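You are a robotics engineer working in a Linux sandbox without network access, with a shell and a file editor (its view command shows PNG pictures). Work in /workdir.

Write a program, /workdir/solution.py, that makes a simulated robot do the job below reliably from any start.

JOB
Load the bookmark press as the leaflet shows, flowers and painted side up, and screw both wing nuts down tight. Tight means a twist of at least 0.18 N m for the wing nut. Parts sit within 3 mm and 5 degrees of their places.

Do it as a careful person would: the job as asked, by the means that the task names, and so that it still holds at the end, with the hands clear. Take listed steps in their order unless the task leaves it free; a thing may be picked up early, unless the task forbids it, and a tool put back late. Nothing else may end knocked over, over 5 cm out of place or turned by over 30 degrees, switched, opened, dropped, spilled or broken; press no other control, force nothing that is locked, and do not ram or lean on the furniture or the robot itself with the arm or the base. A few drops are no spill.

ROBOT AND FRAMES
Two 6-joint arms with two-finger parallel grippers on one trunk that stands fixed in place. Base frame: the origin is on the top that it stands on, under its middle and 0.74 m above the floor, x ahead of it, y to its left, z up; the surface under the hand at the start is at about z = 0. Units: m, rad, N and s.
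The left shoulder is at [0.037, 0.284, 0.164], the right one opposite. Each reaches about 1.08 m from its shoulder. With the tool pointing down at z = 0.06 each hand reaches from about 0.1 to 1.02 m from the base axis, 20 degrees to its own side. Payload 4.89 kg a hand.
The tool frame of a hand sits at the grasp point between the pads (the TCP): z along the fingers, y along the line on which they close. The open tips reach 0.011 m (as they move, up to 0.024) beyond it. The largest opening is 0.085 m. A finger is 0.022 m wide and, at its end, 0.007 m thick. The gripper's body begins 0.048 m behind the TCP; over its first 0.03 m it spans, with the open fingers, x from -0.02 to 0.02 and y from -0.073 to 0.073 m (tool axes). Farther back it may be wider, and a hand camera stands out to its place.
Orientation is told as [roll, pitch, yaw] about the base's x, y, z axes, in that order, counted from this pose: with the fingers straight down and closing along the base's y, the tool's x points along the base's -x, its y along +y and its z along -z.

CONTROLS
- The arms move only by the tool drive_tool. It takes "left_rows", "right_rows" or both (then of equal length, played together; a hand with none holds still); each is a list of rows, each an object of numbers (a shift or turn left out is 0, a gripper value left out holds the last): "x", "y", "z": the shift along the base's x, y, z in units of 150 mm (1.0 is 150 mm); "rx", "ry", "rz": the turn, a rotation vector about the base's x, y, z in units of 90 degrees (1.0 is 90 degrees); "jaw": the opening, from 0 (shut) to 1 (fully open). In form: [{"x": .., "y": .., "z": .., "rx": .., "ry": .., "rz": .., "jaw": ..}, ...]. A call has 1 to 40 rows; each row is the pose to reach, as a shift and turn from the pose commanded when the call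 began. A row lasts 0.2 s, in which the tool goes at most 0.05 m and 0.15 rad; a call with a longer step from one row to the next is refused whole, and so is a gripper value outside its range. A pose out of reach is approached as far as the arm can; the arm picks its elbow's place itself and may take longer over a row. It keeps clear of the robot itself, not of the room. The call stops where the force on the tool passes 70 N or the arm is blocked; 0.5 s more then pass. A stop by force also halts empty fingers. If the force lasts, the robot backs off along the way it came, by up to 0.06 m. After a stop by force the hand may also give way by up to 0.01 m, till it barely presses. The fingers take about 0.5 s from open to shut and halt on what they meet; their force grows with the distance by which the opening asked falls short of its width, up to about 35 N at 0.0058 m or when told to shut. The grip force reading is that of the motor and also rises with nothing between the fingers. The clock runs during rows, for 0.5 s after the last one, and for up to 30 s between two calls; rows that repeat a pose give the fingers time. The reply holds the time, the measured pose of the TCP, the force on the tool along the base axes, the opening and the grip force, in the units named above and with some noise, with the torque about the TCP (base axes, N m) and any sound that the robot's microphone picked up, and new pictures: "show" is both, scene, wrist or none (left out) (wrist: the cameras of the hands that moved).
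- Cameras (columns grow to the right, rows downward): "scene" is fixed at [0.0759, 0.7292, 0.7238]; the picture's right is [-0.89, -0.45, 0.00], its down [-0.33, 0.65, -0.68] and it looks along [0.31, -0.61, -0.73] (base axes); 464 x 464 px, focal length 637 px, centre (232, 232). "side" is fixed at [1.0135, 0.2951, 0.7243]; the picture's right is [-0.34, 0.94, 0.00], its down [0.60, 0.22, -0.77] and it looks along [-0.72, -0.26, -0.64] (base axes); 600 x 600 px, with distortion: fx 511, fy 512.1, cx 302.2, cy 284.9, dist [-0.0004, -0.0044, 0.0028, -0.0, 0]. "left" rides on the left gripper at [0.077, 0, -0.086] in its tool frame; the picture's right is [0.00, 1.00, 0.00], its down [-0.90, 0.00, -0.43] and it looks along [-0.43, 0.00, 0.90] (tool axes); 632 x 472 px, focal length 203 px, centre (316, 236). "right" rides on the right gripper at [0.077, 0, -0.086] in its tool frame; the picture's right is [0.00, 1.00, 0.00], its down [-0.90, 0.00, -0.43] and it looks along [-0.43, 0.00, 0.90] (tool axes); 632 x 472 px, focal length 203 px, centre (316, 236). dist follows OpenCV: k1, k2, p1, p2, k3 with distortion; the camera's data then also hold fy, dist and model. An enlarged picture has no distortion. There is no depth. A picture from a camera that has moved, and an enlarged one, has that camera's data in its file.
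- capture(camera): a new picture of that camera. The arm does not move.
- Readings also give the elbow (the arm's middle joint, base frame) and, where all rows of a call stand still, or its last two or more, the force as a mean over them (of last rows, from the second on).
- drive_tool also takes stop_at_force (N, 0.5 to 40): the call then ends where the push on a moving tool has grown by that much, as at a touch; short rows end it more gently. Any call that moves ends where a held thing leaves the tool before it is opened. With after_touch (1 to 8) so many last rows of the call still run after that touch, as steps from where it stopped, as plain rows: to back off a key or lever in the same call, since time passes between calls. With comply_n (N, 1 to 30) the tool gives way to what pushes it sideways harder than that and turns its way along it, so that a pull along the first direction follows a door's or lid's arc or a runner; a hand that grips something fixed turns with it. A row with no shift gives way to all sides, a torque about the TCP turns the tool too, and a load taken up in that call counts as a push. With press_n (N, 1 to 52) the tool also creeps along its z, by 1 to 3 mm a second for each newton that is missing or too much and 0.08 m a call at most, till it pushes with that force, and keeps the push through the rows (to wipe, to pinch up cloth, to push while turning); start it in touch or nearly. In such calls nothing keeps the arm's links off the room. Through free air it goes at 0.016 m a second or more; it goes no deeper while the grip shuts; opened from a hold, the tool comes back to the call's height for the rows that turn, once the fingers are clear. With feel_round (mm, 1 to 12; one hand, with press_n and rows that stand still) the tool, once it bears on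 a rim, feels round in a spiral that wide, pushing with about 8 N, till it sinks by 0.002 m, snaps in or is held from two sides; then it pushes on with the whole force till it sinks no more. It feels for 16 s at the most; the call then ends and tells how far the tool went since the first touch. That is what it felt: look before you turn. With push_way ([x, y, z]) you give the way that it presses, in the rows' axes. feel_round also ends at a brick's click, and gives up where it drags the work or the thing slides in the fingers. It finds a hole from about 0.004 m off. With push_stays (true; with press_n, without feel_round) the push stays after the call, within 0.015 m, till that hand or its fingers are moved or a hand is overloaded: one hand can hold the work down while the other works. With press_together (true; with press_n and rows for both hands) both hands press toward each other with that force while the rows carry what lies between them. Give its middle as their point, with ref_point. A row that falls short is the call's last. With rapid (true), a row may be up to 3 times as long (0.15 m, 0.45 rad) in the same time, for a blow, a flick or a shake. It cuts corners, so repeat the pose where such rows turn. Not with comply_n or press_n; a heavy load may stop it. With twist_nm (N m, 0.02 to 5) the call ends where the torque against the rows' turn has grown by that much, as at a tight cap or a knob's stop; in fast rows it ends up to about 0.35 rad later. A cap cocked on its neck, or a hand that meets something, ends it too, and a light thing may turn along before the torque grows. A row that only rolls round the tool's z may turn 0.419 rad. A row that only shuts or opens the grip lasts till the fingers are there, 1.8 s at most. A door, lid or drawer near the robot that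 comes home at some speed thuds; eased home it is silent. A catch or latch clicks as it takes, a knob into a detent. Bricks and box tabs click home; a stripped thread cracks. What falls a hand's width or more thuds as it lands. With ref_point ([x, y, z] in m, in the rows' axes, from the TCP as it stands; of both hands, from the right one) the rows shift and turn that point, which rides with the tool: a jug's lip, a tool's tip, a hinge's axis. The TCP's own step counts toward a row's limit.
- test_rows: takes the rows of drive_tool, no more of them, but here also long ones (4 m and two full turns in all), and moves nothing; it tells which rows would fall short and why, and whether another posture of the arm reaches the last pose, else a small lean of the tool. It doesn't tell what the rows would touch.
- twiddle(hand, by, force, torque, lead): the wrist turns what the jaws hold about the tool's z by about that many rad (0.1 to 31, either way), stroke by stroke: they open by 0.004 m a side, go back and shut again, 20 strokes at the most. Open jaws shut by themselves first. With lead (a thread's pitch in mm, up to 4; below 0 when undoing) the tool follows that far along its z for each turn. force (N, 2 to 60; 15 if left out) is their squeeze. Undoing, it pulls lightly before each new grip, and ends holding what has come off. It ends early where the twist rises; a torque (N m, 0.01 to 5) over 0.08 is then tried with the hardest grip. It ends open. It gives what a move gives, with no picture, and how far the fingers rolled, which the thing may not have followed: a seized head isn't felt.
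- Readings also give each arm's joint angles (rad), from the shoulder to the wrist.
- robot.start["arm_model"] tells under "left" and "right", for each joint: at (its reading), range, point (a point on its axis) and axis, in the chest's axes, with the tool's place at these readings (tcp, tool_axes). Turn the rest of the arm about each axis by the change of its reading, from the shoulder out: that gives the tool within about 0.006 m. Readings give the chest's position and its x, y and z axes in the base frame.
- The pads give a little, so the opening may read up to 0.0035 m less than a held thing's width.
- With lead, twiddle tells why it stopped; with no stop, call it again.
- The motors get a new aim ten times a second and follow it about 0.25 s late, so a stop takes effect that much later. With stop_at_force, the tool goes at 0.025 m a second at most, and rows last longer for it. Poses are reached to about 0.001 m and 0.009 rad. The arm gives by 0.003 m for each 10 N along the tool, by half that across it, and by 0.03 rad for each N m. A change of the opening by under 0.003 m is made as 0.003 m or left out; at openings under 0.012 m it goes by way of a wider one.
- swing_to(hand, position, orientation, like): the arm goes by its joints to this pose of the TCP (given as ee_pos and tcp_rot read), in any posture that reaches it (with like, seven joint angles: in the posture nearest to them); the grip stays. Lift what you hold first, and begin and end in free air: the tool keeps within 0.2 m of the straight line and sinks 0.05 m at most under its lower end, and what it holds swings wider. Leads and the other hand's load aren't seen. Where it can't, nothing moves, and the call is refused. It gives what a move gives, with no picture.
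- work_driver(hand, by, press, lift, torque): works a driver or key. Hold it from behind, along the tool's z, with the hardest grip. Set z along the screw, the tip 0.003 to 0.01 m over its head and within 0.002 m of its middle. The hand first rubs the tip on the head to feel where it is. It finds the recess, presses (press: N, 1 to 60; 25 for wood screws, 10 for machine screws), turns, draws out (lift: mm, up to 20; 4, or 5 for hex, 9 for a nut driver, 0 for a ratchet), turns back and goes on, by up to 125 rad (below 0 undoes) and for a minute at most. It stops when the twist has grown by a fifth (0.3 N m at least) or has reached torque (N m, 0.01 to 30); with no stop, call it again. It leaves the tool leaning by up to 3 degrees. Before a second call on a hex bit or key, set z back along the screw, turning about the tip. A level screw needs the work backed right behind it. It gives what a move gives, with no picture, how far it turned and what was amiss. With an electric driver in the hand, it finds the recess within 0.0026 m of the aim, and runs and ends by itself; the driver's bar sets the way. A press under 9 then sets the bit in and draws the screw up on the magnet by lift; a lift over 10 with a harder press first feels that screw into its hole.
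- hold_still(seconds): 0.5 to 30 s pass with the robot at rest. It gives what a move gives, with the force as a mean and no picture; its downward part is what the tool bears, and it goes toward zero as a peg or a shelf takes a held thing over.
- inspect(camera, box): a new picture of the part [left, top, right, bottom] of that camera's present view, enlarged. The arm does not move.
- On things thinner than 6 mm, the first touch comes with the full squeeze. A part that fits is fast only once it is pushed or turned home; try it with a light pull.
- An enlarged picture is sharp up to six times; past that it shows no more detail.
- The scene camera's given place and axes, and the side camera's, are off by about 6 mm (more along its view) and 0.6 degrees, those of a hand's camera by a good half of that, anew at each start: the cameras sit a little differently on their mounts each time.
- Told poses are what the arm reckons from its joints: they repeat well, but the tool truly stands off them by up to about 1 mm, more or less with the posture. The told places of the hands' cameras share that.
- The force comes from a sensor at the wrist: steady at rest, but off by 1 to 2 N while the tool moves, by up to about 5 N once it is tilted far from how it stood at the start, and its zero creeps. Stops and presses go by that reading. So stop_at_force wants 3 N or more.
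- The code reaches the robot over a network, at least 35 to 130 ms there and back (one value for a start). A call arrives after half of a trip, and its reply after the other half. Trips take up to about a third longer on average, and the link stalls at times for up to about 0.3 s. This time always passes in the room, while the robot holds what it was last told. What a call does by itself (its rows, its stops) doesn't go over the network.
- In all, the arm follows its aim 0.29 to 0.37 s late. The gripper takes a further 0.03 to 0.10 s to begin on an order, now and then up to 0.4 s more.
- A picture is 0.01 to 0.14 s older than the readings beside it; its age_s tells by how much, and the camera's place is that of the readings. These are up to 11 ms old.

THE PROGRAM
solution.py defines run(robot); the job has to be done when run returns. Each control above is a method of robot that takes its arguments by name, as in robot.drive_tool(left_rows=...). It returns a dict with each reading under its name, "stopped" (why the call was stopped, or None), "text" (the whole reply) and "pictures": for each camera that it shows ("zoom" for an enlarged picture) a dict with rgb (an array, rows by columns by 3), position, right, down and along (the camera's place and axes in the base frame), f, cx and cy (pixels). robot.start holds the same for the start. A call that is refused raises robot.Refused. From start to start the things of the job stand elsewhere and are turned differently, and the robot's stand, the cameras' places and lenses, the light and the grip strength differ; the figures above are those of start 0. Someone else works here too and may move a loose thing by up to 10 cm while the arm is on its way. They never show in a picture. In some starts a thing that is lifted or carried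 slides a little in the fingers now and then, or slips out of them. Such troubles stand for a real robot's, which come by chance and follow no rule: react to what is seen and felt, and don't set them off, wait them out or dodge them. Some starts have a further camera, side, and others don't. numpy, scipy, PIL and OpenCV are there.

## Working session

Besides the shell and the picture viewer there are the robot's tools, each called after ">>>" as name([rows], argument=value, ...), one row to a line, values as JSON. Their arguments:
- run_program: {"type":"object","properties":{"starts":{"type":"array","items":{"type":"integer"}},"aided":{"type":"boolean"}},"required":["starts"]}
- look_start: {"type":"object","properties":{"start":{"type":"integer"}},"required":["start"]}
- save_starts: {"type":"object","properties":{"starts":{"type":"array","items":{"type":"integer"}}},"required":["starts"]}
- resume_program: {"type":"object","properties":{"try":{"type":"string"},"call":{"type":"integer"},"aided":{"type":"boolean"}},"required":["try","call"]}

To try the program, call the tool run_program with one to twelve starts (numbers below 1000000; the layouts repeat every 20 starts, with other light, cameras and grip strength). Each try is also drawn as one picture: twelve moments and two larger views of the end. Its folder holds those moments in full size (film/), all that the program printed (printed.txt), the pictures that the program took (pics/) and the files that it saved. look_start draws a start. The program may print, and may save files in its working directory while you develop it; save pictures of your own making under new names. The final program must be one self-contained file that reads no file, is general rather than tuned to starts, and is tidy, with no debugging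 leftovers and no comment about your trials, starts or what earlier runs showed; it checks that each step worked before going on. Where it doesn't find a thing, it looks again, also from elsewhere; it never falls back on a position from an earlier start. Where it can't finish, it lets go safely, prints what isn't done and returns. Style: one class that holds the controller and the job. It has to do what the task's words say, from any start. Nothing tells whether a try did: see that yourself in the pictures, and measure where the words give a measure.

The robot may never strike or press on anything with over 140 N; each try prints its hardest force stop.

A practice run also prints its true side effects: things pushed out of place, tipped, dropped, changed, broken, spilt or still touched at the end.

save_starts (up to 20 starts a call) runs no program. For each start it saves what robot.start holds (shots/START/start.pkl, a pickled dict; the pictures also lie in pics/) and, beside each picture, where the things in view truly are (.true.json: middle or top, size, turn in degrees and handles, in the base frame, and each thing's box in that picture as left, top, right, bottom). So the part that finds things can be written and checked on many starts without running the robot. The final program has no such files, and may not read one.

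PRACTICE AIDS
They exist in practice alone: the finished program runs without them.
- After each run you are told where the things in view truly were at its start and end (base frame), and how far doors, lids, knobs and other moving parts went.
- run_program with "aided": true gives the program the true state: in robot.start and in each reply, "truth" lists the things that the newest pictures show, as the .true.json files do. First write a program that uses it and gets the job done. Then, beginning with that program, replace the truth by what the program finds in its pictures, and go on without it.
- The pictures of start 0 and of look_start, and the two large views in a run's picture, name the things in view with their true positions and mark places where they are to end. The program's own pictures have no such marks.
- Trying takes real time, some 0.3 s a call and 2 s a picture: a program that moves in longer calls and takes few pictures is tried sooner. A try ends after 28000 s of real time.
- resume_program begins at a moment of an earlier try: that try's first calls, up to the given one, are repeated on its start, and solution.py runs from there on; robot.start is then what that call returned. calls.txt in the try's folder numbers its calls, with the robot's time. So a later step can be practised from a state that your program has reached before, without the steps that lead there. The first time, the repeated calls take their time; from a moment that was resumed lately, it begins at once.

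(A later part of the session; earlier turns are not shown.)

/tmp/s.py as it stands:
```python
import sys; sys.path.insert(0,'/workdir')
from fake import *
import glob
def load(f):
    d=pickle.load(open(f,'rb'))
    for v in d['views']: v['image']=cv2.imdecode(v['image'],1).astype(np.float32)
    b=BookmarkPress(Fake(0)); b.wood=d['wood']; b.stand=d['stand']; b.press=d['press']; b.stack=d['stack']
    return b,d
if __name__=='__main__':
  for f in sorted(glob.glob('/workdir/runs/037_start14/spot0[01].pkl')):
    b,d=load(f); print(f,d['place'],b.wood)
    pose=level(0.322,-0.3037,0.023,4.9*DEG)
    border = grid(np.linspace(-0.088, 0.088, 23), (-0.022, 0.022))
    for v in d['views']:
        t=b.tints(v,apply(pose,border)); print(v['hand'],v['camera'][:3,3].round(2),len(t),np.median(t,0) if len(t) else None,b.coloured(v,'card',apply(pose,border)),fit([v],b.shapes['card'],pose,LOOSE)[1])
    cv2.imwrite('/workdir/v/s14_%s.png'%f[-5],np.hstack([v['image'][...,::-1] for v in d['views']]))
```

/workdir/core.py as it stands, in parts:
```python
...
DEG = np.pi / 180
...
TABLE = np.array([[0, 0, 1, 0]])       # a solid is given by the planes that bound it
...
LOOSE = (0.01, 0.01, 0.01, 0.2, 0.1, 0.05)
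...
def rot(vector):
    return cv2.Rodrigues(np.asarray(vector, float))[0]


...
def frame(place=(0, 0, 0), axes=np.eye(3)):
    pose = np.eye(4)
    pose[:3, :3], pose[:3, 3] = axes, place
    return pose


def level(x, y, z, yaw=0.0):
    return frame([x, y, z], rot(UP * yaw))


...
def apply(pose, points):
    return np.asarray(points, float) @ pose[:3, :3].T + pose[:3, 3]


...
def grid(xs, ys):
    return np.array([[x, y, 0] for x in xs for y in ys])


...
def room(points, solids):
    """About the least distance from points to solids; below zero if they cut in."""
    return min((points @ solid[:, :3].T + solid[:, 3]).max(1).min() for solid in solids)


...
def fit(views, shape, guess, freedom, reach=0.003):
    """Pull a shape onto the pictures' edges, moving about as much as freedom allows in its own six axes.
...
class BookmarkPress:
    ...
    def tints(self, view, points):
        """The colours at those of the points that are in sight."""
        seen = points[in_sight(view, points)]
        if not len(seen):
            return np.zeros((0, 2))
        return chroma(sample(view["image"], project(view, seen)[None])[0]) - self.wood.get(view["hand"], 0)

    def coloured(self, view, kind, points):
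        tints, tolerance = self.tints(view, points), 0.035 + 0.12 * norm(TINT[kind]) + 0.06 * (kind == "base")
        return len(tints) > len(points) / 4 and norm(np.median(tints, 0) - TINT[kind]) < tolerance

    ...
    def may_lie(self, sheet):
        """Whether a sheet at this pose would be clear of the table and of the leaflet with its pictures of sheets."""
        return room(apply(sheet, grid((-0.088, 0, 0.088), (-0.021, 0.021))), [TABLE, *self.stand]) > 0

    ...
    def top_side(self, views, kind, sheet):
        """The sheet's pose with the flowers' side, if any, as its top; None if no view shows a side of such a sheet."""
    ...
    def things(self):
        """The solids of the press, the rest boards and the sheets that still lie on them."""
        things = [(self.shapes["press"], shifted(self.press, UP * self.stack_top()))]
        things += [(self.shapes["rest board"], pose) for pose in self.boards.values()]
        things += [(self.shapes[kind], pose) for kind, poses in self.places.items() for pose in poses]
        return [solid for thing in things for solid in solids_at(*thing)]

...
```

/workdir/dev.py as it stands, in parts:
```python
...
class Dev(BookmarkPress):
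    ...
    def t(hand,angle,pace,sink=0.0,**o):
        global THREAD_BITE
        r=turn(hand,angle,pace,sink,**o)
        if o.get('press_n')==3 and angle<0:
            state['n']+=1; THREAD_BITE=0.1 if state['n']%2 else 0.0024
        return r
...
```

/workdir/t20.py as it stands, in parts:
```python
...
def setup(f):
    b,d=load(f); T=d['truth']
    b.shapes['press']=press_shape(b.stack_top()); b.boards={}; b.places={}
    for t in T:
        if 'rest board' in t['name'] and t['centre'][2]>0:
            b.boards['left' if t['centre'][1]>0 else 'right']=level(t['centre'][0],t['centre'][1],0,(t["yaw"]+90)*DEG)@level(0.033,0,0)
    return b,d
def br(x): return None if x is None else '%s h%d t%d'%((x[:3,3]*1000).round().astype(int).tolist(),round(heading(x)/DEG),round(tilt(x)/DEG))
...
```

```bash
cd /workdir && sed -n 1220,1600p core.py
```

```text
                self.hand_over(hand, kind, held)
                raise RuntimeError(f"the {kind} has to be taken anew, face up")
            self.slip_on(hand, kind, held)
            if not self.seated(kind):
                raise RuntimeError(f"the {kind} does not lie on the stack")
        self.stack.append(kind)
        self.decoys = []
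        self.shapes["press"] = press_shape(self.stack_top())

    # ------------------------------------------------------------ the nuts

    def steel_spots(self, views):
        """Places of small grey things on the table and on the press, the likeliest first."""
        found = []
        for on_press in (False, True):
            middle, grey, count = np.array([0.35, self.middle, 0.01 + on_press * self.stack_top()]), 0, 1e-3
            for view in views:
                image, valid, points = top_view(view, middle, 0.6, 0.003)
                valid &= norm(points[..., :2] - view["camera"][:2, 3], axis=2) < 0.38
                tints = chroma(image) - self.wood[view["hand"]]
                likeness = np.exp(-0.5 * (norm(tints - TINT["steel"], axis=2) / 0.1) ** 2)
                grey, count = grey + valid * likeness, count + valid
            grey = (grey / count).astype(np.float32)
            spots = cv2.GaussianBlur(grey, (0, 0), 2) - 1.5 * cv2.GaussianBlur(grey, (0, 0), 8)
            peaks = (spots == cv2.dilate(spots, np.ones((13, 13)))) & (spots > 0.04)
            for place, strength in zip(points[peaks], spots[peaks]):
                ahead, aside = apply(inv(self.leaflet), place)[:2]
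                off_press = np.max(np.abs(apply(inv(self.press), place))[:2] - (0.1, 0.035))
                on_table = place[0] > 0.05 and abs(place[1] - self.middle) < 0.57 and ahead < 0.19 * (abs(aside) > 0.22)
                if on_table and (off_press < 0) == on_press:
                    found.append((strength * (1 if off_press > 0.015 else 0.3), place))
        return [place for _, place in sorted(found, key=lambda spot: -spot[0])[:16]]

    def best_nut(self, views, starts, freedom):
        return max((fit(views, self.nut, start, freedom, 0.0015) for start in starts),
                   key=lambda result: result[1], default=(None, 0))

    def examine(self, place, attitudes):
        """(pose, support) of what looks most like a nut near this place, from two enlarged pictures."""
        guesses = [frame(place, rot(UP * yaw * DEG) @ rot([slope * DEG, 0, 0]) @ rot(UP * roll * DEG))
                   for slope, roll in attitudes for yaw in range(0, 360 if slope % 180 else 180, 12)]
        views, zooms, sightings = [], [], []
        for view in self.look_twice(place):
            views.append(view)
            zooms.append(self.magnify(view, place, 0.08))
            matches = itertools.islice(search(zooms[-1], self.nut, guesses, 0.02, 0.0007), 16)
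            fits = [fit(zooms[-1:], self.nut, match, (0.005,) * 3 + (0.2,) * 3, 0.0015) for match in matches]
            sightings.append([pose for pose, _ in sorted(fits, key=lambda result: -result[1])[:4]])
        starts, eyes = [], [zoom["camera"][:3, 3] for zoom in zooms]
        for pair in itertools.product(*sightings):
            rays = np.column_stack([pose[:3, 3] - eye for pose, eye in zip(pair, eyes)])
            lengths = np.linalg.lstsq(rays * [1, -1], eyes[1] - eyes[0], rcond=None)[0]
            starts += [frame((sum(eyes) + rays @ lengths) / 2, pose[:3, :3]) for pose in pair]
        self.see_board(views, place)
        return self.best_nut(zooms, starts, (0.005,) * 3 + (0.2,) * 3)

    def find_nut(self):
        """The pose of a nut that is not yet on its way down a bolt, looked for where it was last and then all over."""
        def places():
            """Yield where to look, and what support ends the search there."""
            if self.last_place is not None:
                below = self.last_place * [1, 1, 0]
                yield below + UP * (0.008 + lift_over(below[None], self.clutter())), 0.4
            views = [view for hand in self.hands_for([0, 0]) for view in self.survey(hand, OVERVIEW)]
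            self.see_press(views[::len(OVERVIEW)])
            yield from zip(self.steel_spots(views), itertools.count(0.52, -0.02))

        best, best_support = None, 0
        for place, enough in places():
            nut, support = self.examine(place, NUT_ATTITUDES)
            if support > 0.4 and all(norm(nut[:3, 3] - self.bolt(end)) > 0.015 for end in self.nuts):
                afloat = room(apply(nut, self.nut["edges"][:, 0]), self.clutter())
                support *= self.trust(nut)
                if abs(afloat) < 0.0035 and support > best_support:
                    best, best_support = shifted(nut, -afloat * UP), support
            if best_support > enough:
                break
        if best is None:
            raise RuntimeError("no loose wing nut was found")
        self.last_place = best[:3, 3]
        return best

    @staticmethod
    def ways_to_set_down(held):
        """(cost, yaw, pitch), best first: leave the nut standing, or else lying on its boss where it is easily had."""
        ways = []
        for pitch, yaw in itertools.product(range(-20, 71, 3), (0, -90, 90)):
            slope = tilt(tool_at([0, 0, 0], 0, pitch * DEG) @ held) / DEG
            cost = slope + abs(yaw) / 3 if slope < 37 else 140 + 2 * abs(slope - 94) - abs(yaw) / 3
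            ways.append((cost + abs(pitch) / 10, yaw * DEG, pitch * DEG))
        return sorted(ways)

    def nut_pinches(self, nut):
        """(cost, tool's pose) of the pinches across the wing tips that the hand has room for, the best first."""
        solids, reach, pinches = self.clutter(), finger_reach(NUT_OPENING), []
        tips = apply(nut, [[[x * NUT_SPAN / 2, y * 0.001, 0.006] for y in (-1, 1)] for x in (-1, 1)])
        for side, skew, pitch in itertools.product((-1, 1), (0, -10, 10), (0, -10, -20, 20, 35, 50)):
            roll, choices = -side * np.arcsin(nut[2, 0]), []
            yaw, bank = heading(nut) + (90 * side + skew) * DEG, roll - np.clip(roll, -0.35, 0.35)
            axes = tool_at([0, 0, 0], yaw, pitch * DEG, bank)
            for offset in (0, -0.002, 0.002, -0.004, 0.004, -0.006, 0.006):
                tool = shifted(axes, tips.mean((0, 1)) - apply(axes, [offset, 0, reach - 0.004]))
                points = apply(tool, gripper_points(NUT_OPENING))
                tool = shifted(tool, UP * max(lift_over(points, solids), -np.ptp(tips[..., 2].mean(1)) / 2))
                x, _, z = apply(inv(tool), tips).T
                overlap = np.minimum(0.009 - np.abs(x), reach - z).max(0).min()
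                choices.append((overlap - abs(offset) / 10, tool))
            overlap, tool = max(choices, key=lambda choice: choice[0])
            held = inv(tool) @ nut
            effort = -100 if held[2, 2] < -np.cos(5 * DEG) else self.ways_to_set_down(held)[0][0]
            risk = 3 * abs(skew) + abs(pitch) / 3 + 100 * np.exp(-max(overlap, 0) / 0.0012)
            pinches += [(effort + risk * (1 + len(self.misses)), tool)] * int(overlap > 0.0005)
        return sorted(pinches, key=lambda pinch: pinch[0])

    def nut_grabs(self, nut):
        """(cost, tool's pose) of grips on any part of a nut, also leaning away from the arm's base, the best first."""
        solids, body, outward = self.clutter(), apply(nut, self.nut["edges"][:, 0]), self.from_base(nut[:3, 3])
        grabs = []
        for yaw, lean in itertools.product(range(0, 360, 15), (0, 16, 32)):
            axes = frame(axes=rot(np.cross(UP, outward) / norm(outward) * lean * DEG)) @ tool_at([0, 0, 0], yaw * DEG)
            choices = []
            for offset in np.linspace(-0.009, 0.009, 7):
                tool = shifted(axes, nut[:3, 3] - apply(axes, [offset, 0, finger_reach(NUT_OPENING) - 0.007]))
                tool = shifted(tool, UP * max(lift_over(apply(tool, gripper_points(NUT_OPENING)), solids), -0.004))
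                x, y, z = apply(inv(tool), body).T
                share = np.mean((np.abs(x) < 0.01) & (z < finger_reach(NUT_OPENING) - 0.001))
                choices.append((share * (np.abs(y).max() < NUT_OPENING / 2 - 0.0015), tool))
            share, tool = max(choices, key=lambda choice: choice[0])
            grabs += [(lean - 200 * share, tool)] * int(share > 0.2)
        return sorted(grabs, key=lambda grab: grab[0])

    def nut_grips(self, nut):
        """Lists of about equally good grips on a nut: pinches before grabs, and what has just failed last."""
        ranks = {}
        for kind, grips in enumerate((self.nut_pinches(nut), self.nut_grabs(nut))):
            for cost, tool in grips:
                failed = sum(gap(tool, old)[0] < 0.015 and abs(tool[:3, 1] @ old[:3, 1]) > 0.8 for old in self.misses)
                ranks.setdefault((failed, kind, (cost - grips[0][0]) // 60), []).append(tool)
        return [ranks[rank] for rank in sorted(ranks)]

    def take_nut(self, nut):
        """Grip a nut and lift it. Returns the hand and the nut's pose in the tool's frame."""
        place = nut[:3, 3]
        choices = [(hand, tool) for grips in self.nut_grips(nut) for hand in self.hands_for(place) for tool in grips]
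        for hand, tool in choices:
            path = self.plan(self.choose(hand, place), shifted(tool, 0.04 * UP), tool, opening=NUT_OPENING)
            if path:
                break
        else:
            self.decoys.append(place)
            raise RuntimeError("the wing nut is out of reach")
        self.grip(hand, NUT_OPENING)
        self.go(hand, path)
        zoom = self.magnify(self.look(hand), place, 0.05)
        starts = [nut, *itertools.islice(search(zoom, self.nut, [nut], 0.005, 0.0005), 2)]
        seen, support = self.best_nut([zoom], starts, (0.0007,) * 3 + (0.03,) * 3)
        self.misses.append(tool)
        if support < 0.36:
            self.decoys.append(place)
            raise RuntimeError("the wing nut is no longer where it was")
        tool = shifted(tool, (seen - nut)[:3, 3])
        self.settle(hand, shifted(tool, 0.016 * UP))
        self.lower(hand, shifted(tool, -0.002 * UP))
        if self.pose(hand)[2, 3] > tool[2, 3] + 0.0035:
            raise RuntimeError("the fingers met something beside the wing nut")
        held = self.take_hold(hand, seen, (0.009, NUT_SPAN + 0.004), [seen])
        self.misses = []
        with contextlib.suppress(*MISHAPS):
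            held = self.see_held_nut(self.look(hand), held, 0.5)
        return hand, held

    def ready_for_bolt(self, hand, held):
        """Whether the hand has the nut upright and by its wing tips."""
        return held[2, 2] < -np.cos(5 * DEG) and self.opening(hand) > NUT_SPAN - 0.004

    def set_down(self, hand, held):
        """Put the held nut on the hand's rest board, standing if the hand can lean far enough."""
        points = np.r_[apply(held, self.nut["edges"][:, 0]), finger_corners(NUT_SPAN)]
        spots = apply(self.boards[hand], grid([-0.008], SIDE[hand] * np.array([0.084, 0.034])))
        for (_, yaw, pitch), spot in itertools.product(self.ways_to_set_down(held), spots):
            tool = tool_at([0, 0, 0], yaw, pitch)
            tool = shifted(tool, [*(spot - apply(tool, held[:3, 3]))[:2], BOARD_TOP - apply(tool, points)[:, 2].min()])
            path = self.plan(hand, shifted(tool, 0.025 * UP), tool)
            if path:
                break
        else:
            raise RuntimeError("there is no room to set the wing nut down")
        self.go(hand, path)
        self.lower(hand, shifted(tool, -0.012 * UP), 0.017)
        self.check_grip(hand)
        self.release(hand)
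        self.rise(hand, TRAVEL_Z)

    def see_held_nut(self, view, held, least_support=0.3):
        """The held nut's pose in the tool's frame, measured anew."""
        self.check_grip(view["hand"])
        tool = self.pose(view["hand"])
        zoom = self.magnify(view, apply(tool, held[:3, 3]), 0.04)
        slides = itertools.product((0, -9, 9, -18, 18), range(-20, 21, 10), [0])
        guesses = [tool @ frame(held[:3, 3], rot(np.array(slide) * DEG) @ held[:3, :3]) for slide in slides]
        starts = [tool @ held, *itertools.islice(search(zoom, self.nut, guesses, 0.008, 0.0004), 6)]
        nut, support = self.best_nut([zoom], starts, (0.003, 0.003, 0.001, 0.1, 0.05, 0.05))
        if support < least_support:
            raise RuntimeError("the wing nut is not seen in the hand")
        return inv(tool) @ nut

    def stroke_start(self, hand, end):
        """A yaw from which this hand can turn half a turn and a little more over the bolt, or None."""
        place = self.bolt(end) + 0.023 * UP
        for yaw in np.array([95, 60, 130, 25, 160, -10]) * DEG:
            sweep = [tool_at(place, yaw - turn) for turn in (0, 1.7, 3.4)]
            if self.plan(hand, tool_at([*place[:2], TRAVEL_Z], yaw), *sweep, opening=0.042):
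                return yaw
        return None

    def start_thread(self, hand, held):
        """Set the upright nut on a free bolt and give it its first half turn; let go only if the thread took it."""
        def twirl(angle):
            axis = self.pose(hand)[:3, :3] @ held[:3, 3]
            self.turn(hand, angle, 0.2, press_n=3, twist_nm=0.12, ref_point=axis.tolist())
            self.check_grip(hand)

        for end in sorted({-1, 1} - set(self.nuts), key=lambda end: -self.bolt(end)[1] * SIDE[hand]):
            yaw = self.stroke_start(hand, end)
            if yaw is not None:
                break
        else:
            raise RuntimeError("the free bolt is out of reach")
        for attempt, aside in enumerate((0, 0, 0.0007, -0.0007)):
            heights = (0.1,) * (attempt == 1) + (0, 0.1, 0, 0.18, 0)
            (top,), held = self.sight_bolts(hand, lambda: tool_at([*self.bolt(end)[:2], TRAVEL_Z + 0.01], yaw), [end],
                                            lambda view: self.see_held_nut(view, held), heights)
            if not self.ready_for_bolt(hand, held):
                return self.set_down(hand, held)
            tool = tool_at([0, 0, 0], yaw)
            tool = shifted(tool, top - apply(tool @ held, [0, 0, -NUT_HEIGHT / 2]) + aside * tool[:3, 0])
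            self.settle(hand, shifted(tool, 0.004 * UP))
            touched = self.lower(hand, shifted(tool, -0.007 * UP), 0.011)
            if not touched or self.pose(hand)[2, 3] > tool[2, 3] - 0.0015:
                continue
            twirl(-np.pi)
            if self.pose(hand)[2, 3] < tool[2, 3] - THREAD_BITE:
                self.ease_off(hand)
                self.release(hand)
                self.rise(hand, TRAVEL_Z)
                self.last_place = None
                self.nuts.append(end)
                return None
            twirl((yaw + 1 - lean_and_yaw(self.pose(hand))[1]) % (2 * np.pi) - 1)
        raise RuntimeError("the wing nut did not go onto the bolt")

    def off_bolt(self, nut, end):
        return norm((nut[:3, 3] - self.bolt(end))[:2])

    def see_nut_on_bolt(self, end):
        """The pose of the nut on this bolt. If it is gone, the bolt counts as free again."""
        for _ in range(2):
            nut, support = self.examine(self.bolt(end) + 0.003 * UP, NUT_ATTITUDES[:1])
            if support < 0.4 or self.off_bolt(nut, end) > 0.002:
                self.recheck_press(self.active)
            if support > 0.4 and self.off_bolt(nut, end) < 0.005:
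                return nut
        self.tight.discard(end)
        if self.see_bolt(self.look(self.active), end) is not None:
            self.nuts.remove(end)
        raise RuntimeError("the wing nut is not seen on its bolt")

    def grip_wings(self, hand):
        if not 0.0015 < self.grip(hand, 0) < 0.007:
            raise RuntimeError("the fingers do not hold the wings")

    def screw_down(self, hand, nut, top_yaw, seated):
        """Grip the wings by their faces, run the nut down stroke by stroke and tighten it."""
        yaw, end_yaw = top_yaw - (top_yaw - heading(nut)) % np.pi, top_yaw - np.pi - 0.2
        place = nut[:3, 3] + UP * (0.0028 + finger_reach(0.003))
        self.grip(hand, 0.042)
        self.travel(hand, tool_at(place + 0.02 * UP, yaw))
        self.settle(hand, tool_at(place + 0.012 * UP, yaw))
        if self.lower(hand, tool_at(place, yaw)):
            raise RuntimeError("the fingers met something above the wing nut")
        unloaded, free_run = self.now[hand + "_moment"][2], nut[2, 3] - NUT_HEIGHT / 2 - self.stack_top()
        self.grip_wings(hand)
        first_yaw, slack, lead = yaw, 0, THREAD_PITCH / (2 * np.pi)
        for _ in range(90):
            yaw += wrap(lean_and_yaw(self.pose(hand))[1] - yaw)
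            sunk, angle = min((first_yaw - yaw) * lead, free_run + 0.001), yaw - end_yaw - 0.05
            if angle < 0.1:
                self.ease_off(hand)
                self.grip(hand, 0.042)
                self.turn(hand, np.pi, 0.4, self.pose(hand)[2, 3] - (place[2] - sunk))
                self.grip_wings(hand)
                yaw, first_yaw = yaw + np.pi, first_yaw + np.pi
            elif not seated:
                if free_run - sunk > 0.0015:
                    seated = self.turn(hand, -angle, 0.3, angle * lead, twist_nm=0.09)
                else:
                    self.turn(hand, 0, 0.1, press_n=HOLD_DOWN)
                    seated = self.turn(hand, -angle, 0.1, press_n=HOLD_DOWN, twist_nm=0.11)
                yaw, slack = yaw - angle / 2, 0
            else:
                self.turn(hand, -0.07, 0.1, press_n=HOLD_DOWN)
                twist = self.now[hand + "_moment"][2] - unloaded
                if twist >= TWIST:
                    self.ease_off(hand)
                    self.grip(hand, 0.042)
                    self.rise(hand, TRAVEL_Z)
                    return
                slack += twist < 0.08
                seated = slack < 5
                if not seated:
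                    self.ease_off(hand)
        raise RuntimeError("the wing nut does not come tight")

    def tighten(self, end):
        """Screw the nut on this bolt tight, and see that it sits on the board."""
        nut = self.see_nut_on_bolt(end)
        for hand in self.hands_for(nut[:3, 3]):
            yaw = self.stroke_start(self.choose(hand), end)
            if yaw is not None:
                break
        else:
            raise RuntimeError("the wing nut on the bolt is out of reach")
        self.screw_down(hand, nut, yaw, end in self.tight)
        self.tight.discard(end)
        if self.see_nut_on_bolt(end)[2, 3] - NUT_HEIGHT / 2 > self.stack_top() + 0.002:
            raise RuntimeError("the wing nut has stopped above the board")
        self.tight.add(end)

    def fasten(self):
        """Bring one more nut onto a bolt, standing it up first if need be, and screw it tight."""
        for _ in range(6):
            for end in set(self.nuts) - self.tight:
                return self.tighten(end)
            nut = self.find_nut()
            perched = [end for end in (-1, 1) if self.off_bolt(nut, end) < 0.003 and tilt(nut) < 8 * DEG]
            if perched:
                self.nuts += perched
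                self.last_place = None
                continue
            hand, held = self.take_nut(nut)
            if self.ready_for_bolt(hand, held):
                self.start_thread(hand, held)
            else:
                self.set_down(hand, held)
        raise RuntimeError("the wing nut could not be stood up")

    # ------------------------------------------------------------ the job

    def run(self):
        try:
            for hand in SIDE:
                self.rise(hand, 0.34)
            self.persist(3, self.take_stock)
            for kind in ORDER:
                self.last_place = None
                if self.places[kind]:
                    self.free_rails.insert(0, self.places[kind].pop())
                    self.last_place = self.free_rails[0][:3, 3]
                self.persist(12, self.lay, kind)
            self.last_place = None
            while len(self.tight) < 2:
                self.persist(12, self.fasten)
            self.persist(3, self.tighten, self.nuts[0])
        except MISHAPS as trouble:
            print(f"Stopped: {trouble}.")
        try:
            for hand in SIDE:
                self.let_go(hand)
                self.park(hand)
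        except MISHAPS as trouble:
            print(f"The hands are not parked: {trouble}.")
        left = [f"lay the {kind}" for kind in ORDER[len(self.stack) - 1:]]
        left += ["screw a wing nut tight"] * (2 - len(self.tight))
        print("Not done: " + ", ".join(left) + "." if left else "The press is loaded and both wing nuts are tight.")


def run(robot):
    BookmarkPress(robot).run()
```

```bash
cd /workdir && cat dev.py | head -150; cat t20.py; ls runs/059_start703 | grep -v find_slabs | head -80; tail -40 runs/059_start703/log.txt | cut -c1-220
```

```text
# ======== development wrapper (not part of the final program)
import pickle, time, traceback, os, sys
_fit=fit
LOG=open('log.txt','w'); TESTS=open('tests.txt','w')
def log(*a):
    print(*a,file=LOG); LOG.flush()
def brief(x):
    if isinstance(x,np.ndarray):
        if x.shape==(4,4):
            if x[2,2]<-0.1 or True:
                return f"[{x[0,3]*1000:.1f} {x[1,3]*1000:.1f} {x[2,3]*1000:.1f} h{heading(x)/DEG:.1f} t{tilt(x)/DEG:.1f}]"
        return np.array2string(x,precision=4,suppress_small=True,threshold=20).replace('\n','')
    if isinstance(x,dict): return '<view>' if 'image' in x else '<dict>'
    if isinstance(x,(list,tuple)): return '('+' '.join(brief(y) for y in x[:6])+')'
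    if isinstance(x,(float,np.floating)): return f'{x:.4g}'
    if callable(x): return '<f>'
    return str(x)
class Dev(BookmarkPress):
    depth=0; ncall=0; nimg=0; npic=0; fits=[]
    def call(self,control,**k):
        r=super().call(control,**k)
        if control=='test_rows' and any('short' in x for x in r): print('TEST',self.now['clock'],r['text'][:300].replace('\n',' | '),file=TESTS,flush=True)
        if control!='test_rows':
            notes=[l for l in r['text'].split('\n') if l and not l.startswith(('left_','right_','chest','clock','stops so far')) and 'joints allow' not in l and 'hardest press' not in l] if 'left_ee_pos' in r else []
            h='left' if 'left_rows' in k else 'right'
            if control=='drive_tool' and (r['stopped'] or notes or len(k)>1): log('  '*self.depth,'.',r['clock'],{a:b for a,b in k.items() if 'rows' not in a},(r['stopped'] or '').split(';')[0][:70].replace('the force on the tool changed','F').replace('stopped in ',''),r[h+'_ee_pos'],r[h+'_tcp_rot'][2],'F',r[h+'_ft_force'],'Mz',r[h+'_moment'][2],'w',r[h+'_grip_width'],[n[:100] for n in notes if not n.startswith('stopped')])
        if r.get('stopped') and not any(a in k for a in ('stop_at_force','twist_nm')) and 'left the tool' not in r['stopped']: TROUBLE.insert(0,'FORCE %.0f'%self.now['clock'])
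        if 'leant' in r['text']: TROUBLE.insert(0,'LEANT %.0f'%self.now['clock'])
        for t in r.get('truth') or []:
            if any(w in t['name'] for w in ('nut','press b','card','blotter')) and r.get('pictures') and control=='capture':
                key=(t['name'],tuple(t['centre']),t['yaw'],t['tilt'])
                if key not in self.seen and t['centre'][2]<0.075: self.seen.add(key); log('  '*self.depth,'  TRUTH',*key)
        return r
    seen=set(); nsp=0
    def spot_sheet(self,views,kind,place):
        r,s=super().spot_sheet(views,kind,place); log('  '*self.depth,'spot',brief(r),round(float(s),2))
        T=self.now.get('truth')
        if T and (r is None or tilt(r)>0.12 or r[2,3]<0.012) and self.nsp<12:
            vs=[dict(v,image=cv2.imencode('.png',np.clip(v['image']+.5,0,255).astype(np.uint8))[1]) for v in views]
            pickle.dump(dict(views=vs,kind=kind,place=place,truth=T,press=self.press,stack=list(self.stack),wood=self.wood,stand=self.stand,found=r),open(f'spot{self.nsp:02d}.pkl','wb')); self.nsp+=1
        return r,s
    def save(self,name,items):
        for views,shape,pose,sup in items:
            for v in views[-2:]:
                im=np.clip(v['image'][...,::-1],0,255).astype(np.uint8).copy()
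                X,_=outline(shape,pose,v['camera'][:3,3])
                for u in project(v,X[in_sight(v,X)]): cv2.circle(im,tuple(np.round(u*4).astype(int)),3,(0,255,0),-1,cv2.LINE_AA,2)
                cv2.putText(im,f'{name} {sup:.2f} t{self.now["clock"]:.0f}',(5,22),0,0.7,(0,0,255),2)
                cv2.imwrite(f'o{self.nimg:03d}_{name}.jpg',im); self.nimg+=1
def fit(views,shape,guess,freedom,reach=0.003):
    r=_fit(views,shape,guess,freedom,reach); Dev.fits.append((views,shape,r[0],r[1])); return r
def traced(name,pic):
    f=getattr(BookmarkPress,name)
    def g(self,*a,**k):
        quiet=name in('find_slabs','best_nut','see_bolt','see_press','bolt_in_hole','see_held_sheet','see_held_nut','steel_spots','stroke_start','seated')
        if not quiet: log('  '*self.depth,self.now['clock'],name,*map(brief,a))
        self.depth+=1; n=len(Dev.fits)
        try: r=f(self,*a,**k)
        except RuntimeError as e:
            self.depth-=1
            if not getattr(e,'told',0):
                e.told=1; log('  '*self.depth,'!!!',self.now['clock'],name,e); TROUBLE.append(f"{self.now['clock']:.0f} {name}: {e}")
                F=Dev.fits[n:]
                if F and pic: self.save('X'+name,[max(F,key=lambda x:x[3])])
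            raise
        self.depth-=1
        F=Dev.fits[n:]
        sup=sorted((round(float(x[3]),2) for x in F),reverse=True)[:4]
        mute=name=='find_slabs' and (self.leaflet is None or not r or self.depth>2 or a[1]=='press') or (name=='seated' and not r and not F)
        if (r is not None or quiet) and not mute: log('  '*self.depth,'->',name,a[1] if name=='find_slabs' else '',brief(r),sup if pic or name=='see_press' else '',brief(self.press) if name=='see_press' else '')
        if F and pic and not mute and (r is not None and len(r) if name=='find_slabs' else True): self.save(name,[F[-1] if name=='see_held_sheet' else max(F,key=lambda x:x[3])])
        if self.depth<=1: del Dev.fits[:]
        return r
    setattr(Dev,name,g)
TROUBLE=[]
for n in 'take_stock lay find_sheet take_sheet take_by_faces hand_over slip_on draw_clear put_back seated fasten find_nut examine take_nut set_down start_thread see_nut_on_bolt screw_down tighten see_press steel_spots stroke_start'.split(): traced(n,False)
def _np(self,nut):
    r=BookmarkPress.nut_pinches(self,nut); log('  '*self.depth,'pinches',len(r),[(round(c),round(tilt(inv(t)@nut)/DEG)) for c,t in r[:4]],'roll',round(np.arcsin(nut[2,0])/DEG)); return r
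Dev.nut_pinches=_np
def _sb(self,views,place):
    n=len(Dev.fits); BookmarkPress.see_board(self,views,place)
    if Dev.fits[n:]: log('  '*self.depth,'see_board',[round(float(x[3]),2) for x in Dev.fits[n:]],[brief(b@level(-0.033,0,0)) for b in self.boards.values()])
    del Dev.fits[n:]
Dev.see_board=_sb
def _th(self,hand,*a):
    t=self.now['clock']
    try: return BookmarkPress.take_hold(self,hand,*a)
    finally: log('  '*self.depth,'HOLD',self.now[hand+'_grip_width'],self.now[hand+'_grasp_force'],round(self.now['clock']-t,1))
Dev.take_hold=_th
for n in 'find_slabs best_nut see_bolt see_held_sheet see_held_nut'.split(): traced(n,True)
def _ts(self,views,kind,sheet):
    r=BookmarkPress.top_side(self,views,kind,sheet)
    if sys._getframe(1).f_code.co_name in('spot_sheet','seated'):
        face=apply(min((sheet,turned_over(kind,sheet)),key=tilt),grid(np.linspace(-0.055,0.055,23),(-0.008,0.008))); border=apply(min((sheet,turned_over(kind,sheet)),key=tilt),grid(np.linspace(-0.088,0.088,23),(-0.022,0.022)))
        log('  '*self.depth,'TINT',sys._getframe(1).f_code.co_name,kind,[(len(t),round(float(norm(np.median(b,0)-TINT[kind])),3),round(float(np.percentile(norm(t-TINT[kind],axis=1),70)),3),round(float(np.mean(norm(t-TINT[kind],axis=1)>0.3)),2)) for t,b in ((self.tints(v,face),self.tints(v,border)) for v in views) if len(t)>5 and len(b)>5])
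    return r
Dev.top_side=_ts
def flip(d):
    for hand in SIDE: d.rise(hand,0.34)
    d.persist(3,d.take_stock)
    def one(kind):
        d.last_place=d.places[kind][0][:3,3]
        keep=d.places[kind].pop(); d.free_rails=[keep]
        try:
            sheet=d.find_sheet(kind); hand,held=d.take_sheet(kind,sheet); d.hand_over(hand,kind,held)
            d.let_go(OTHER[hand]); d.let_go(hand)
        finally: d.places[kind].append(keep)
    for kind in ('pansy blotter','daisy blotter','painted board'):
        with contextlib.suppress(RuntimeError): d.persist(1,one,kind)
    d.free_rails=[]
    for kind in ORDER:
        d.last_place=None
        if d.places[kind]:
            d.free_rails.insert(0,d.places[kind].pop()); d.last_place=d.free_rails[0][:3,3]
        d.persist(12,d.lay,kind)
def falseneg(d):
    global THREAD_BITE
    turn=d.turn; state={'n':0}
    def t(hand,angle,pace,sink=0.0,**o):
        global THREAD_BITE
        r=turn(hand,angle,pace,sink,**o)
        if o.get('press_n')==3 and angle<0:
            state['n']+=1; THREAD_BITE=0.1 if state['n']%2 else 0.0024
        return r
    d.turn=t; d.run()
KEEP='mount wood leaflet stand middle press places boards'.split()
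def stock(d):
    for hand in SIDE: d.rise(hand,0.34)
    d.persist(3,d.take_stock)
    pickle.dump({k:getattr(d,k) for k in KEEP},open('stock.pkl','wb'))
def dropper(d,want,span,plan):
    rng=np.random.default_rng(int(abs(d.now['left_ee_pos'][0]*1e4+d.robot.start['pictures']['left']['rgb'].sum()))%100000)
    st={'left':0,'at':None}
    follow,hold=d.follow,d.take_hold
    def th(hand,part,widths,rests):
        st['at']=int(rng.integers(*span)) if st['left']>0 and want(widths) else None
        return hold(hand,part,widths,rests)
    def fo(hand,path,**o):
        if st['at'] is not None and hand in d.load and not o and len(path)<38:
            if st['at']<len(path):
                k=st['at']; st['at']=None; st['left']-=1
                rows=d.rows(d.pose(hand),path[:k+2]); rows[k]['jaw']=min(1,(d.opening(hand)+0.006)/0.085)
                d.call('drive_tool',**{hand+'_rows':rows}); d.grip(hand,d.opening(hand)+0.003); log('DROP',d.now['clock'],brief(path[k])); raise RuntimeError('DROP')
            st['at']-=len(path)
        return follow(hand,path,**o)
    d.follow,d.take_hold=fo,th
    plan(st,rng)
def sheetdrops(d):
import sys; sys.path.insert(0,'/tmp')
from s import *
import core
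def setup(f):
    b,d=load(f); T=d['truth']
    b.shapes['press']=press_shape(b.stack_top()); b.boards={}; b.places={}
    for t in T:
        if 'rest board' in t['name'] and t['centre'][2]>0:
            b.boards['left' if t['centre'][1]>0 else 'right']=level(t['centre'][0],t['centre'][1],0,(t["yaw"]+90)*DEG)@level(0.033,0,0)
    return b,d
def br(x): return None if x is None else '%s h%d t%d'%((x[:3,3]*1000).round().astype(int).tolist(),round(heading(x)/DEG),round(tilt(x)/DEG))
def detail(kind):
    s=sheet_shape(kind); return dict(s,edges=s['edges'][np.abs(s['edges'][:,1,0])<0.99])
if __name__=='__main__':
  T=level(0.370,0.032,0.060,-87*DEG)@frame(axes=rot([-46*DEG,0,0]))@frame([0,0,0.002])
  for f in sorted(glob.glob('runs/057_start612/spot0*.pkl')):
    b,d=setup(f)
    if norm(d['place'][:2]-T[:2,3])>0.1: continue
    for name,P in (('true',T),('found',d['found'])):
        p,s=fit(d['views'],b.shapes['card'],P,LOOSE,0.004)
        sd=fit(d['views'],detail('card'),p,(1e-5,)*6,0.001)[1]
        print(f[-10:],name,br(p),round(s,2),round(sd,2),round(1000*room(apply(p,grid(np.linspace(-.09,.09,13),np.linspace(-.026,.026,9))),[TABLE,*b.things()]),1))
calls.txt
film
film.png
log.txt
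o136_see_held_sheet.jpg
o137_see_held_sheet.jpg
o138_see_bolt.jpg
o139_see_bolt.jpg
o154_see_held_sheet.jpg
o155_see_held_sheet.jpg
o156_see_bolt.jpg
o157_see_bolt.jpg
o158_see_held_sheet.jpg
o159_see_held_sheet.jpg
o160_see_bolt.jpg
o161_see_bolt.jpg
o162_see_bolt.jpg
o165_see_held_sheet.jpg
o166_see_held_sheet.jpg
o167_see_bolt.jpg
o168_see_bolt.jpg
o174_see_held_sheet.jpg
o175_see_held_sheet.jpg
o176_see_bolt.jpg
o177_see_bolt.jpg
o178_see_held_sheet.jpg
o179_see_held_sheet.jpg
o180_see_bolt.jpg
o181_see_bolt.jpg
o182_see_bolt.jpg
o197_see_held_sheet.jpg
o198_see_held_sheet.jpg
o199_see_bolt.jpg
o200_see_bolt.jpg
o201_see_held_sheet.jpg
o202_see_held_sheet.jpg
o203_see_bolt.jpg
o204_see_bolt.jpg
o207_see_held_sheet.jpg
o208_see_held_sheet.jpg
o209_see_bolt.jpg
o210_see_bolt.jpg
o214_see_held_sheet.jpg
o215_see_held_sheet.jpg
o216_see_bolt.jpg
o217_see_bolt.jpg
o218_see_held_sheet.jpg
o219_see_held_sheet.jpg
o220_see_bolt.jpg
o221_see_bolt.jpg
o222_see_bolt.jpg
pics
printed.txt
solution.py
spot00.pkl
spot01.pkl
spot02.pkl
spot03.pkl
spot04.pkl
spot05.pkl
spot06.pkl
spot07.pkl
spot08.pkl
spot09.pkl
spot10.pkl
spot11.pkl
tests.txt
 1455.0 lay card
     TINT seated card [(46, 0.308, 0.683, 0.67)]
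   1458.9 find_sheet card
     spot None 0.0
     spot None 0.0
     -> find_slabs card (([383.4 344.2 22.2 h90.1 t71.2] 0.6559)) [0.71, 0.66, 0.65, 0.64] 
     spot None 0.0
     -> find_slabs card (([302.8 -254.0 21.1 h-74.8 t86.2] 0.4607)) [0.46, 0.44, 0.41, 0.36] 
     spot None 0.0
   !!! 1560.2 find_sheet the card was not found
 1581.2 lay card
     TINT seated card [(46, 0.307, 0.689, 0.65)]
   1583.9 find_sheet card
     spot None 0.0
     spot None 0.0
     -> find_slabs card (([382.9 338.8 23.4 h90.2 t71.1] 0.6612)) [0.66, 0.63, 0.63, 0.53] 
     spot None 0.0
     -> find_slabs card (([505.2 -132.1 69.9 h89.4 t2.7] 0.4967)) [0.57, 0.5, 0.22] 
     -> find_slabs card (([298.5 -222.4 21.5 h-74.8 t94.6] 0.5028)) [0.56, 0.5, 0.44, 0.42] 
     spot None 0.0
   !!! 1686.3 find_sheet the card was not found
 1708.1 lay card
     TINT seated card [(46, 0.309, 0.68, 0.65)]
   1710.8 find_sheet card
     spot None 0.0
     spot None 0.0
     -> find_slabs card (([381.4 349.1 27.9 h90.1 t71.0] 0.636)) [0.71, 0.64, 0.62, 0.54] 
     spot None 0.0
     spot None 0.0
   !!! 1814.1 find_sheet the card was not found
 1835.4 lay card
     TINT seated card [(46, 0.308, 0.679, 0.63)]
   1839.3 find_sheet card
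     spot None 0.0
     spot None 0.0
     -> find_slabs card (([382.6 346.3 24.1 h90.2 t71.1] 0.6615)) [0.71, 0.66, 0.65, 0.49] 
     spot None 0.0
     spot None 0.0
   !!! 1934.7 find_sheet the card was not found
mount {'left': [77.3, -1.1, -77.1], 'right': [78.2, 0.2, -89.0]} boards ['[303.1 334.8 -0.0 h0.4 t0.0]', '[325.5 -233.0 -0.0 h15.3 t0.0]'] leaflet [514.0 74.0 0.0 h0.0 t0.0] cpu 991.293173365
```

View /workdir/runs/059_start703/film.png

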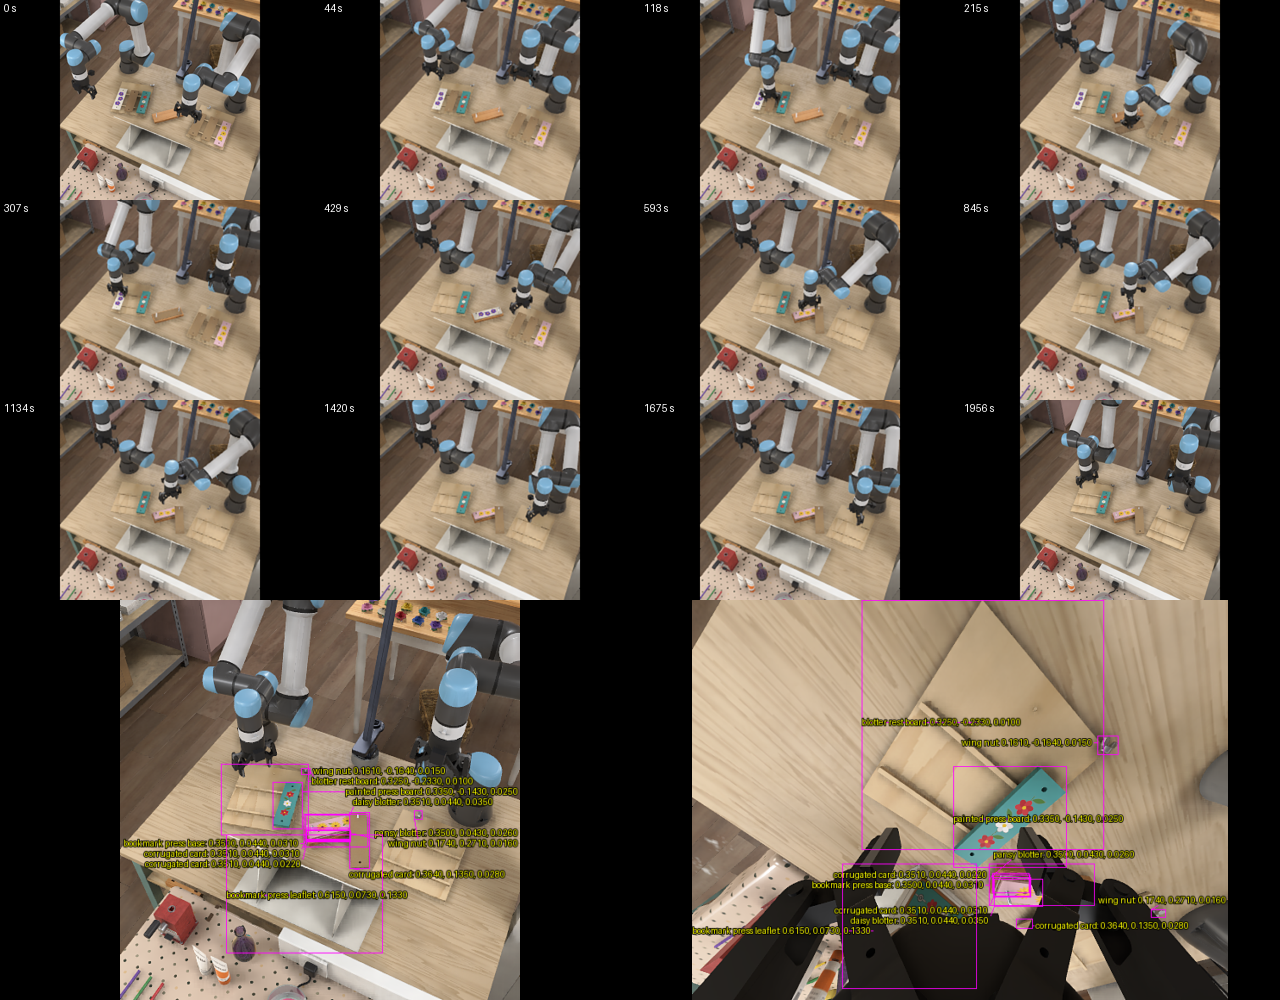

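```bash
cd /workdir && grep -n "DROP\|TRUTH corrugated\|!!!" runs/059_start703/log.txt | tail -30 | cut -c1-200; cat /tmp/s.py; cat > t24.py <<'E'
from t20 import *
for f in sorted(glob.glob('runs/059_start703/spot*.pkl')):
    b,d=setup(f); print(f[-10:],d['kind'],d['place'].round(3),br(d['found']),len(d['stack']),[(t['centre'],t['yaw'],t['tilt']) for t in d['truth'] if 'card' in t['name']])
E
python3 t24.py
```

```text
181:   !!! 188.8 take_sheet the fingers found no room beside the card
184:       TRUTH corrugated card (0.398, 0.092, 0.002) -45.0 0
194:   !!! 216.4 take_sheet the fingers found no room beside the card
197:       TRUTH corrugated card (0.429, 0.099, 0.002) -45.0 0
215:       TRUTH corrugated card (0.353, 0.046, 0.073) -45.0 0
219:       TRUTH corrugated card (0.353, 0.046, 0.024) -46.0 1
221:       TRUTH corrugated card (0.353, 0.046, 0.022) -46.0 0
241:DROP 327.6 [358.3 40.9 120.0 h134.4 t179.2]
242:   !!! 327.6 slip_on DROP
261:       TRUTH corrugated card (0.351, 0.044, 0.022) -46.0 0
301:       TRUTH corrugated card (0.35, 0.044, 0.072) -46.0 0
303:DROP 461.5 [355.8 38.8 82.5 h133.9 t179.7]
304:   !!! 461.5 slip_on DROP
306:       TRUTH corrugated card (0.351, 0.044, 0.031) -46.0 0
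326:DROP 504.0 [358.7 43.1 120.0 h149.0 t179.8]
327:   !!! 504.0 slip_on DROP
369:DROP 591.0 [368.1 103.4 120.0 h-142.3 t180.0]
370:   !!! 591.0 slip_on DROP
372:       TRUTH corrugated card (0.364, 0.135, 0.028) 27.0 15
380:   !!! 689.5 find_sheet the card was not found
390:   !!! 812.8 find_sheet the card was not found
400:   !!! 934.3 find_sheet the card was not found
410:   !!! 1052.0 find_sheet the card was not found
419:   !!! 1172.1 find_sheet the card was not found
429:   !!! 1298.7 find_sheet the card was not found
441:   !!! 1430.8 find_sheet the card was not found
451:   !!! 1560.2 find_sheet the card was not found
462:   !!! 1686.3 find_sheet the card was not found
471:   !!! 1814.1 find_sheet the card was not found
480:   !!! 1934.7 find_sheet the card was not found
import sys; sys.path.insert(0,'/workdir')
from fake import *
import glob
def load(f):
    d=pickle.load(open(f,'rb'))
    for v in d['views']: v['image']=cv2.imdecode(v['image'],1).astype(np.float32)
    b=BookmarkPress(Fake(0)); b.wood=d['wood']; b.stand=d['stand']; b.press=d['press']; b.stack=d['stack']
    return b,d
if __name__=='__main__':
  for f in sorted(glob.glob('/workdir/runs/037_start14/spot0[01].pkl')):
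    b,d=load(f); print(f,d['place'],b.wood)
    pose=level(0.322,-0.3037,0.023,4.9*DEG)
    border = grid(np.linspace(-0.088, 0.088, 23), (-0.022, 0.022))
    for v in d['views']:
        t=b.tints(v,apply(pose,border)); print(v['hand'],v['camera'][:3,3].round(2),len(t),np.median(t,0) if len(t) else None,b.coloured(v,'card',apply(pose,border)),fit([v],b.shapes['card'],pose,LOOSE)[1])
    cv2.imwrite('/workdir/v/s14_%s.png'%f[-5],np.hstack([v['image'][...,::-1] for v in d['views']]))
spot00.pkl card [0.354 0.047 0.075] [393, 87, 16] h-45 t23 1 [([0.337, 0.251, 0.021], 0.0, 0), ([0.392, 0.086, 0.013], -45.0, 23), ([0.336, 0.335, 0.021], 0.0, 0), ([0.303, 0.335, 0.01], -90.0, 0)]
spot01.pkl card [0.408 0.103 0.016] [399, 92, 4] h-45 t0 1 [([0.337, 0.251, 0.021], 0.0, 0), ([0.398, 0.092, 0.002], -45.0, 0), ([0.336, 0.335, 0.021], 0.0, 0), ([0.303, 0.335, 0.01], -90.0, 0)]
spot02.pkl card [0.415 0.096 0.004] [429, 99, 4] h-45 t0 1 [([0.337, 0.251, 0.021], 0.0, 0), ([0.429, 0.099, 0.002], -45.0, 0), ([0.336, 0.335, 0.021], 0.0, 0), ([0.303, 0.335, 0.01], -90.0, 0)]
spot03.pkl pansy blotter [0.354 0.047 0.077] [365, 63, 47] h-45 t54 2 [([0.337, 0.251, 0.021], 0.0, 0), ([0.353, 0.046, 0.022], -46.0, 0), ([0.336, 0.335, 0.021], 0.0, 0), ([0.303, 0.335, 0.01], -90.0, 0)]
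spot04.pkl card [0.367 0.059 0.108] None 5 [([0.351, 0.044, 0.031], -46.0, 0), ([0.351, 0.044, 0.022], -46.0, 0), ([0.364, 0.135, 0.028], 27.0, 15), ([0.303, 0.335, 0.01], -90.0, 0)]
spot05.pkl card [0.35  0.055 0.   ] None 5 [([0.351, 0.044, 0.031], -46.0, 0), ([0.351, 0.044, 0.022], -46.0, 0), ([0.364, 0.135, 0.028], 27.0, 15), ([0.303, 0.335, 0.01], -90.0, 0)]
spot06.pkl card [0.35  0.355 0.   ] None 5 [([0.351, 0.044, 0.031], -46.0, 0), ([0.351, 0.044, 0.022], -46.0, 0), ([0.364, 0.135, 0.028], 27.0, 15), ([0.303, 0.335, 0.01], -90.0, 0)]
spot07.pkl card [ 0.35  -0.245  0.   ] None 5 [([0.351, 0.044, 0.031], -46.0, 0), ([0.351, 0.044, 0.022], -46.0, 0), ([0.364, 0.135, 0.028], 27.0, 15)]
spot08.pkl card [0.367 0.059 0.108] None 5 [([0.351, 0.044, 0.031], -46.0, 0), ([0.351, 0.044, 0.022], -46.0, 0), ([0.364, 0.135, 0.028], 27.0, 15), ([0.303, 0.335, 0.01], -90.0, 0)]
spot09.pkl card [0.35  0.055 0.   ] None 5 [([0.351, 0.044, 0.031], -46.0, 0), ([0.351, 0.044, 0.022], -46.0, 0), ([0.364, 0.135, 0.028], 27.0, 15), ([0.303, 0.335, 0.01], -90.0, 0)]
spot10.pkl card [0.35  0.355 0.   ] None 5 [([0.351, 0.044, 0.031], -46.0, 0), ([0.351, 0.044, 0.022], -46.0, 0), ([0.364, 0.135, 0.028], 27.0, 15), ([0.303, 0.335, 0.01], -90.0, 0)]
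spot11.pkl card [ 0.35  -0.245  0.   ] None 5 [([0.351, 0.044, 0.031], -46.0, 0), ([0.351, 0.044, 0.022], -46.0, 0), ([0.364, 0.135, 0.028], 27.0, 15)]
```

```bash
cd /workdir && cat > t24.py <<'E'
from t20 import *
ims=[]
for f in sorted(glob.glob('runs/059_start703/spot0[45].pkl')):
    b,d=setup(f); row=[]
    for sgn in (1,-1):
        T=level(0.364,0.135,0.028,27*DEG)@frame(axes=rot([0,sgn*15*DEG,0]))@frame([0,0,0.002])
        p,s=fit(d['views'],b.shapes['card'],T,LOOSE,0.004)
        border = grid(np.linspace(-0.088, 0.088, 23), (-0.022, 0.022))
        print(f[-10:],sgn,br(p),round(s,2),[round(fit([v],b.shapes['card'],T,LOOSE,0.004)[1],2) for v in d['views']],[(b.coloured(v,'card',apply(p,border)),np.median(b.tints(v,apply(p,border)),0).round(3)) for v in d['views']],b.top_side(d['views'],'card',p) is not None,b.may_lie(p),room(apply(p, b.shapes['card']["edges"][:, 0]), [TABLE, *b.things()]))
    for v in d['views']: row.append(np.clip(v['image'][...,::-1],0,255).astype(np.uint8))
    ims.append(np.hstack(row))
cv2.imwrite('m.png',np.vstack(ims))
E
python3 t24.py
```

```text
spot04.pkl 1 [364, 135, 30] h27 t15 0.61 [np.float64(0.67), np.float64(0.57)] [(np.True_, array([ 0.041, -0.063], dtype=float32)), (np.True_, array([ 0.041, -0.057], dtype=float32))] True True -0.0004722274535166604
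spot04.pkl -1 [364, 135, 31] h27 t14 0.2 [np.float64(0.21), np.float64(0.21)] [(np.True_, array([ 0.039, -0.06 ], dtype=float32)), (np.True_, array([ 0.04 , -0.048], dtype=float32))] True True -0.009635207436320289
spot05.pkl 1 [364, 135, 30] h27 t15 0.63 [np.float64(0.6), np.float64(0.67)] [(np.True_, array([ 0.04, -0.06], dtype=float32)), (np.True_, array([ 0.039, -0.06 ], dtype=float32))] True True -0.0001041653804224052
spot05.pkl -1 [363, 134, 30] h27 t15 0.23 [np.float64(0.24), np.float64(0.22)] [(np.True_, array([ 0.037, -0.045], dtype=float32)), (np.True_, array([ 0.038, -0.06 ], dtype=float32))] True True -0.009669007299778699
```

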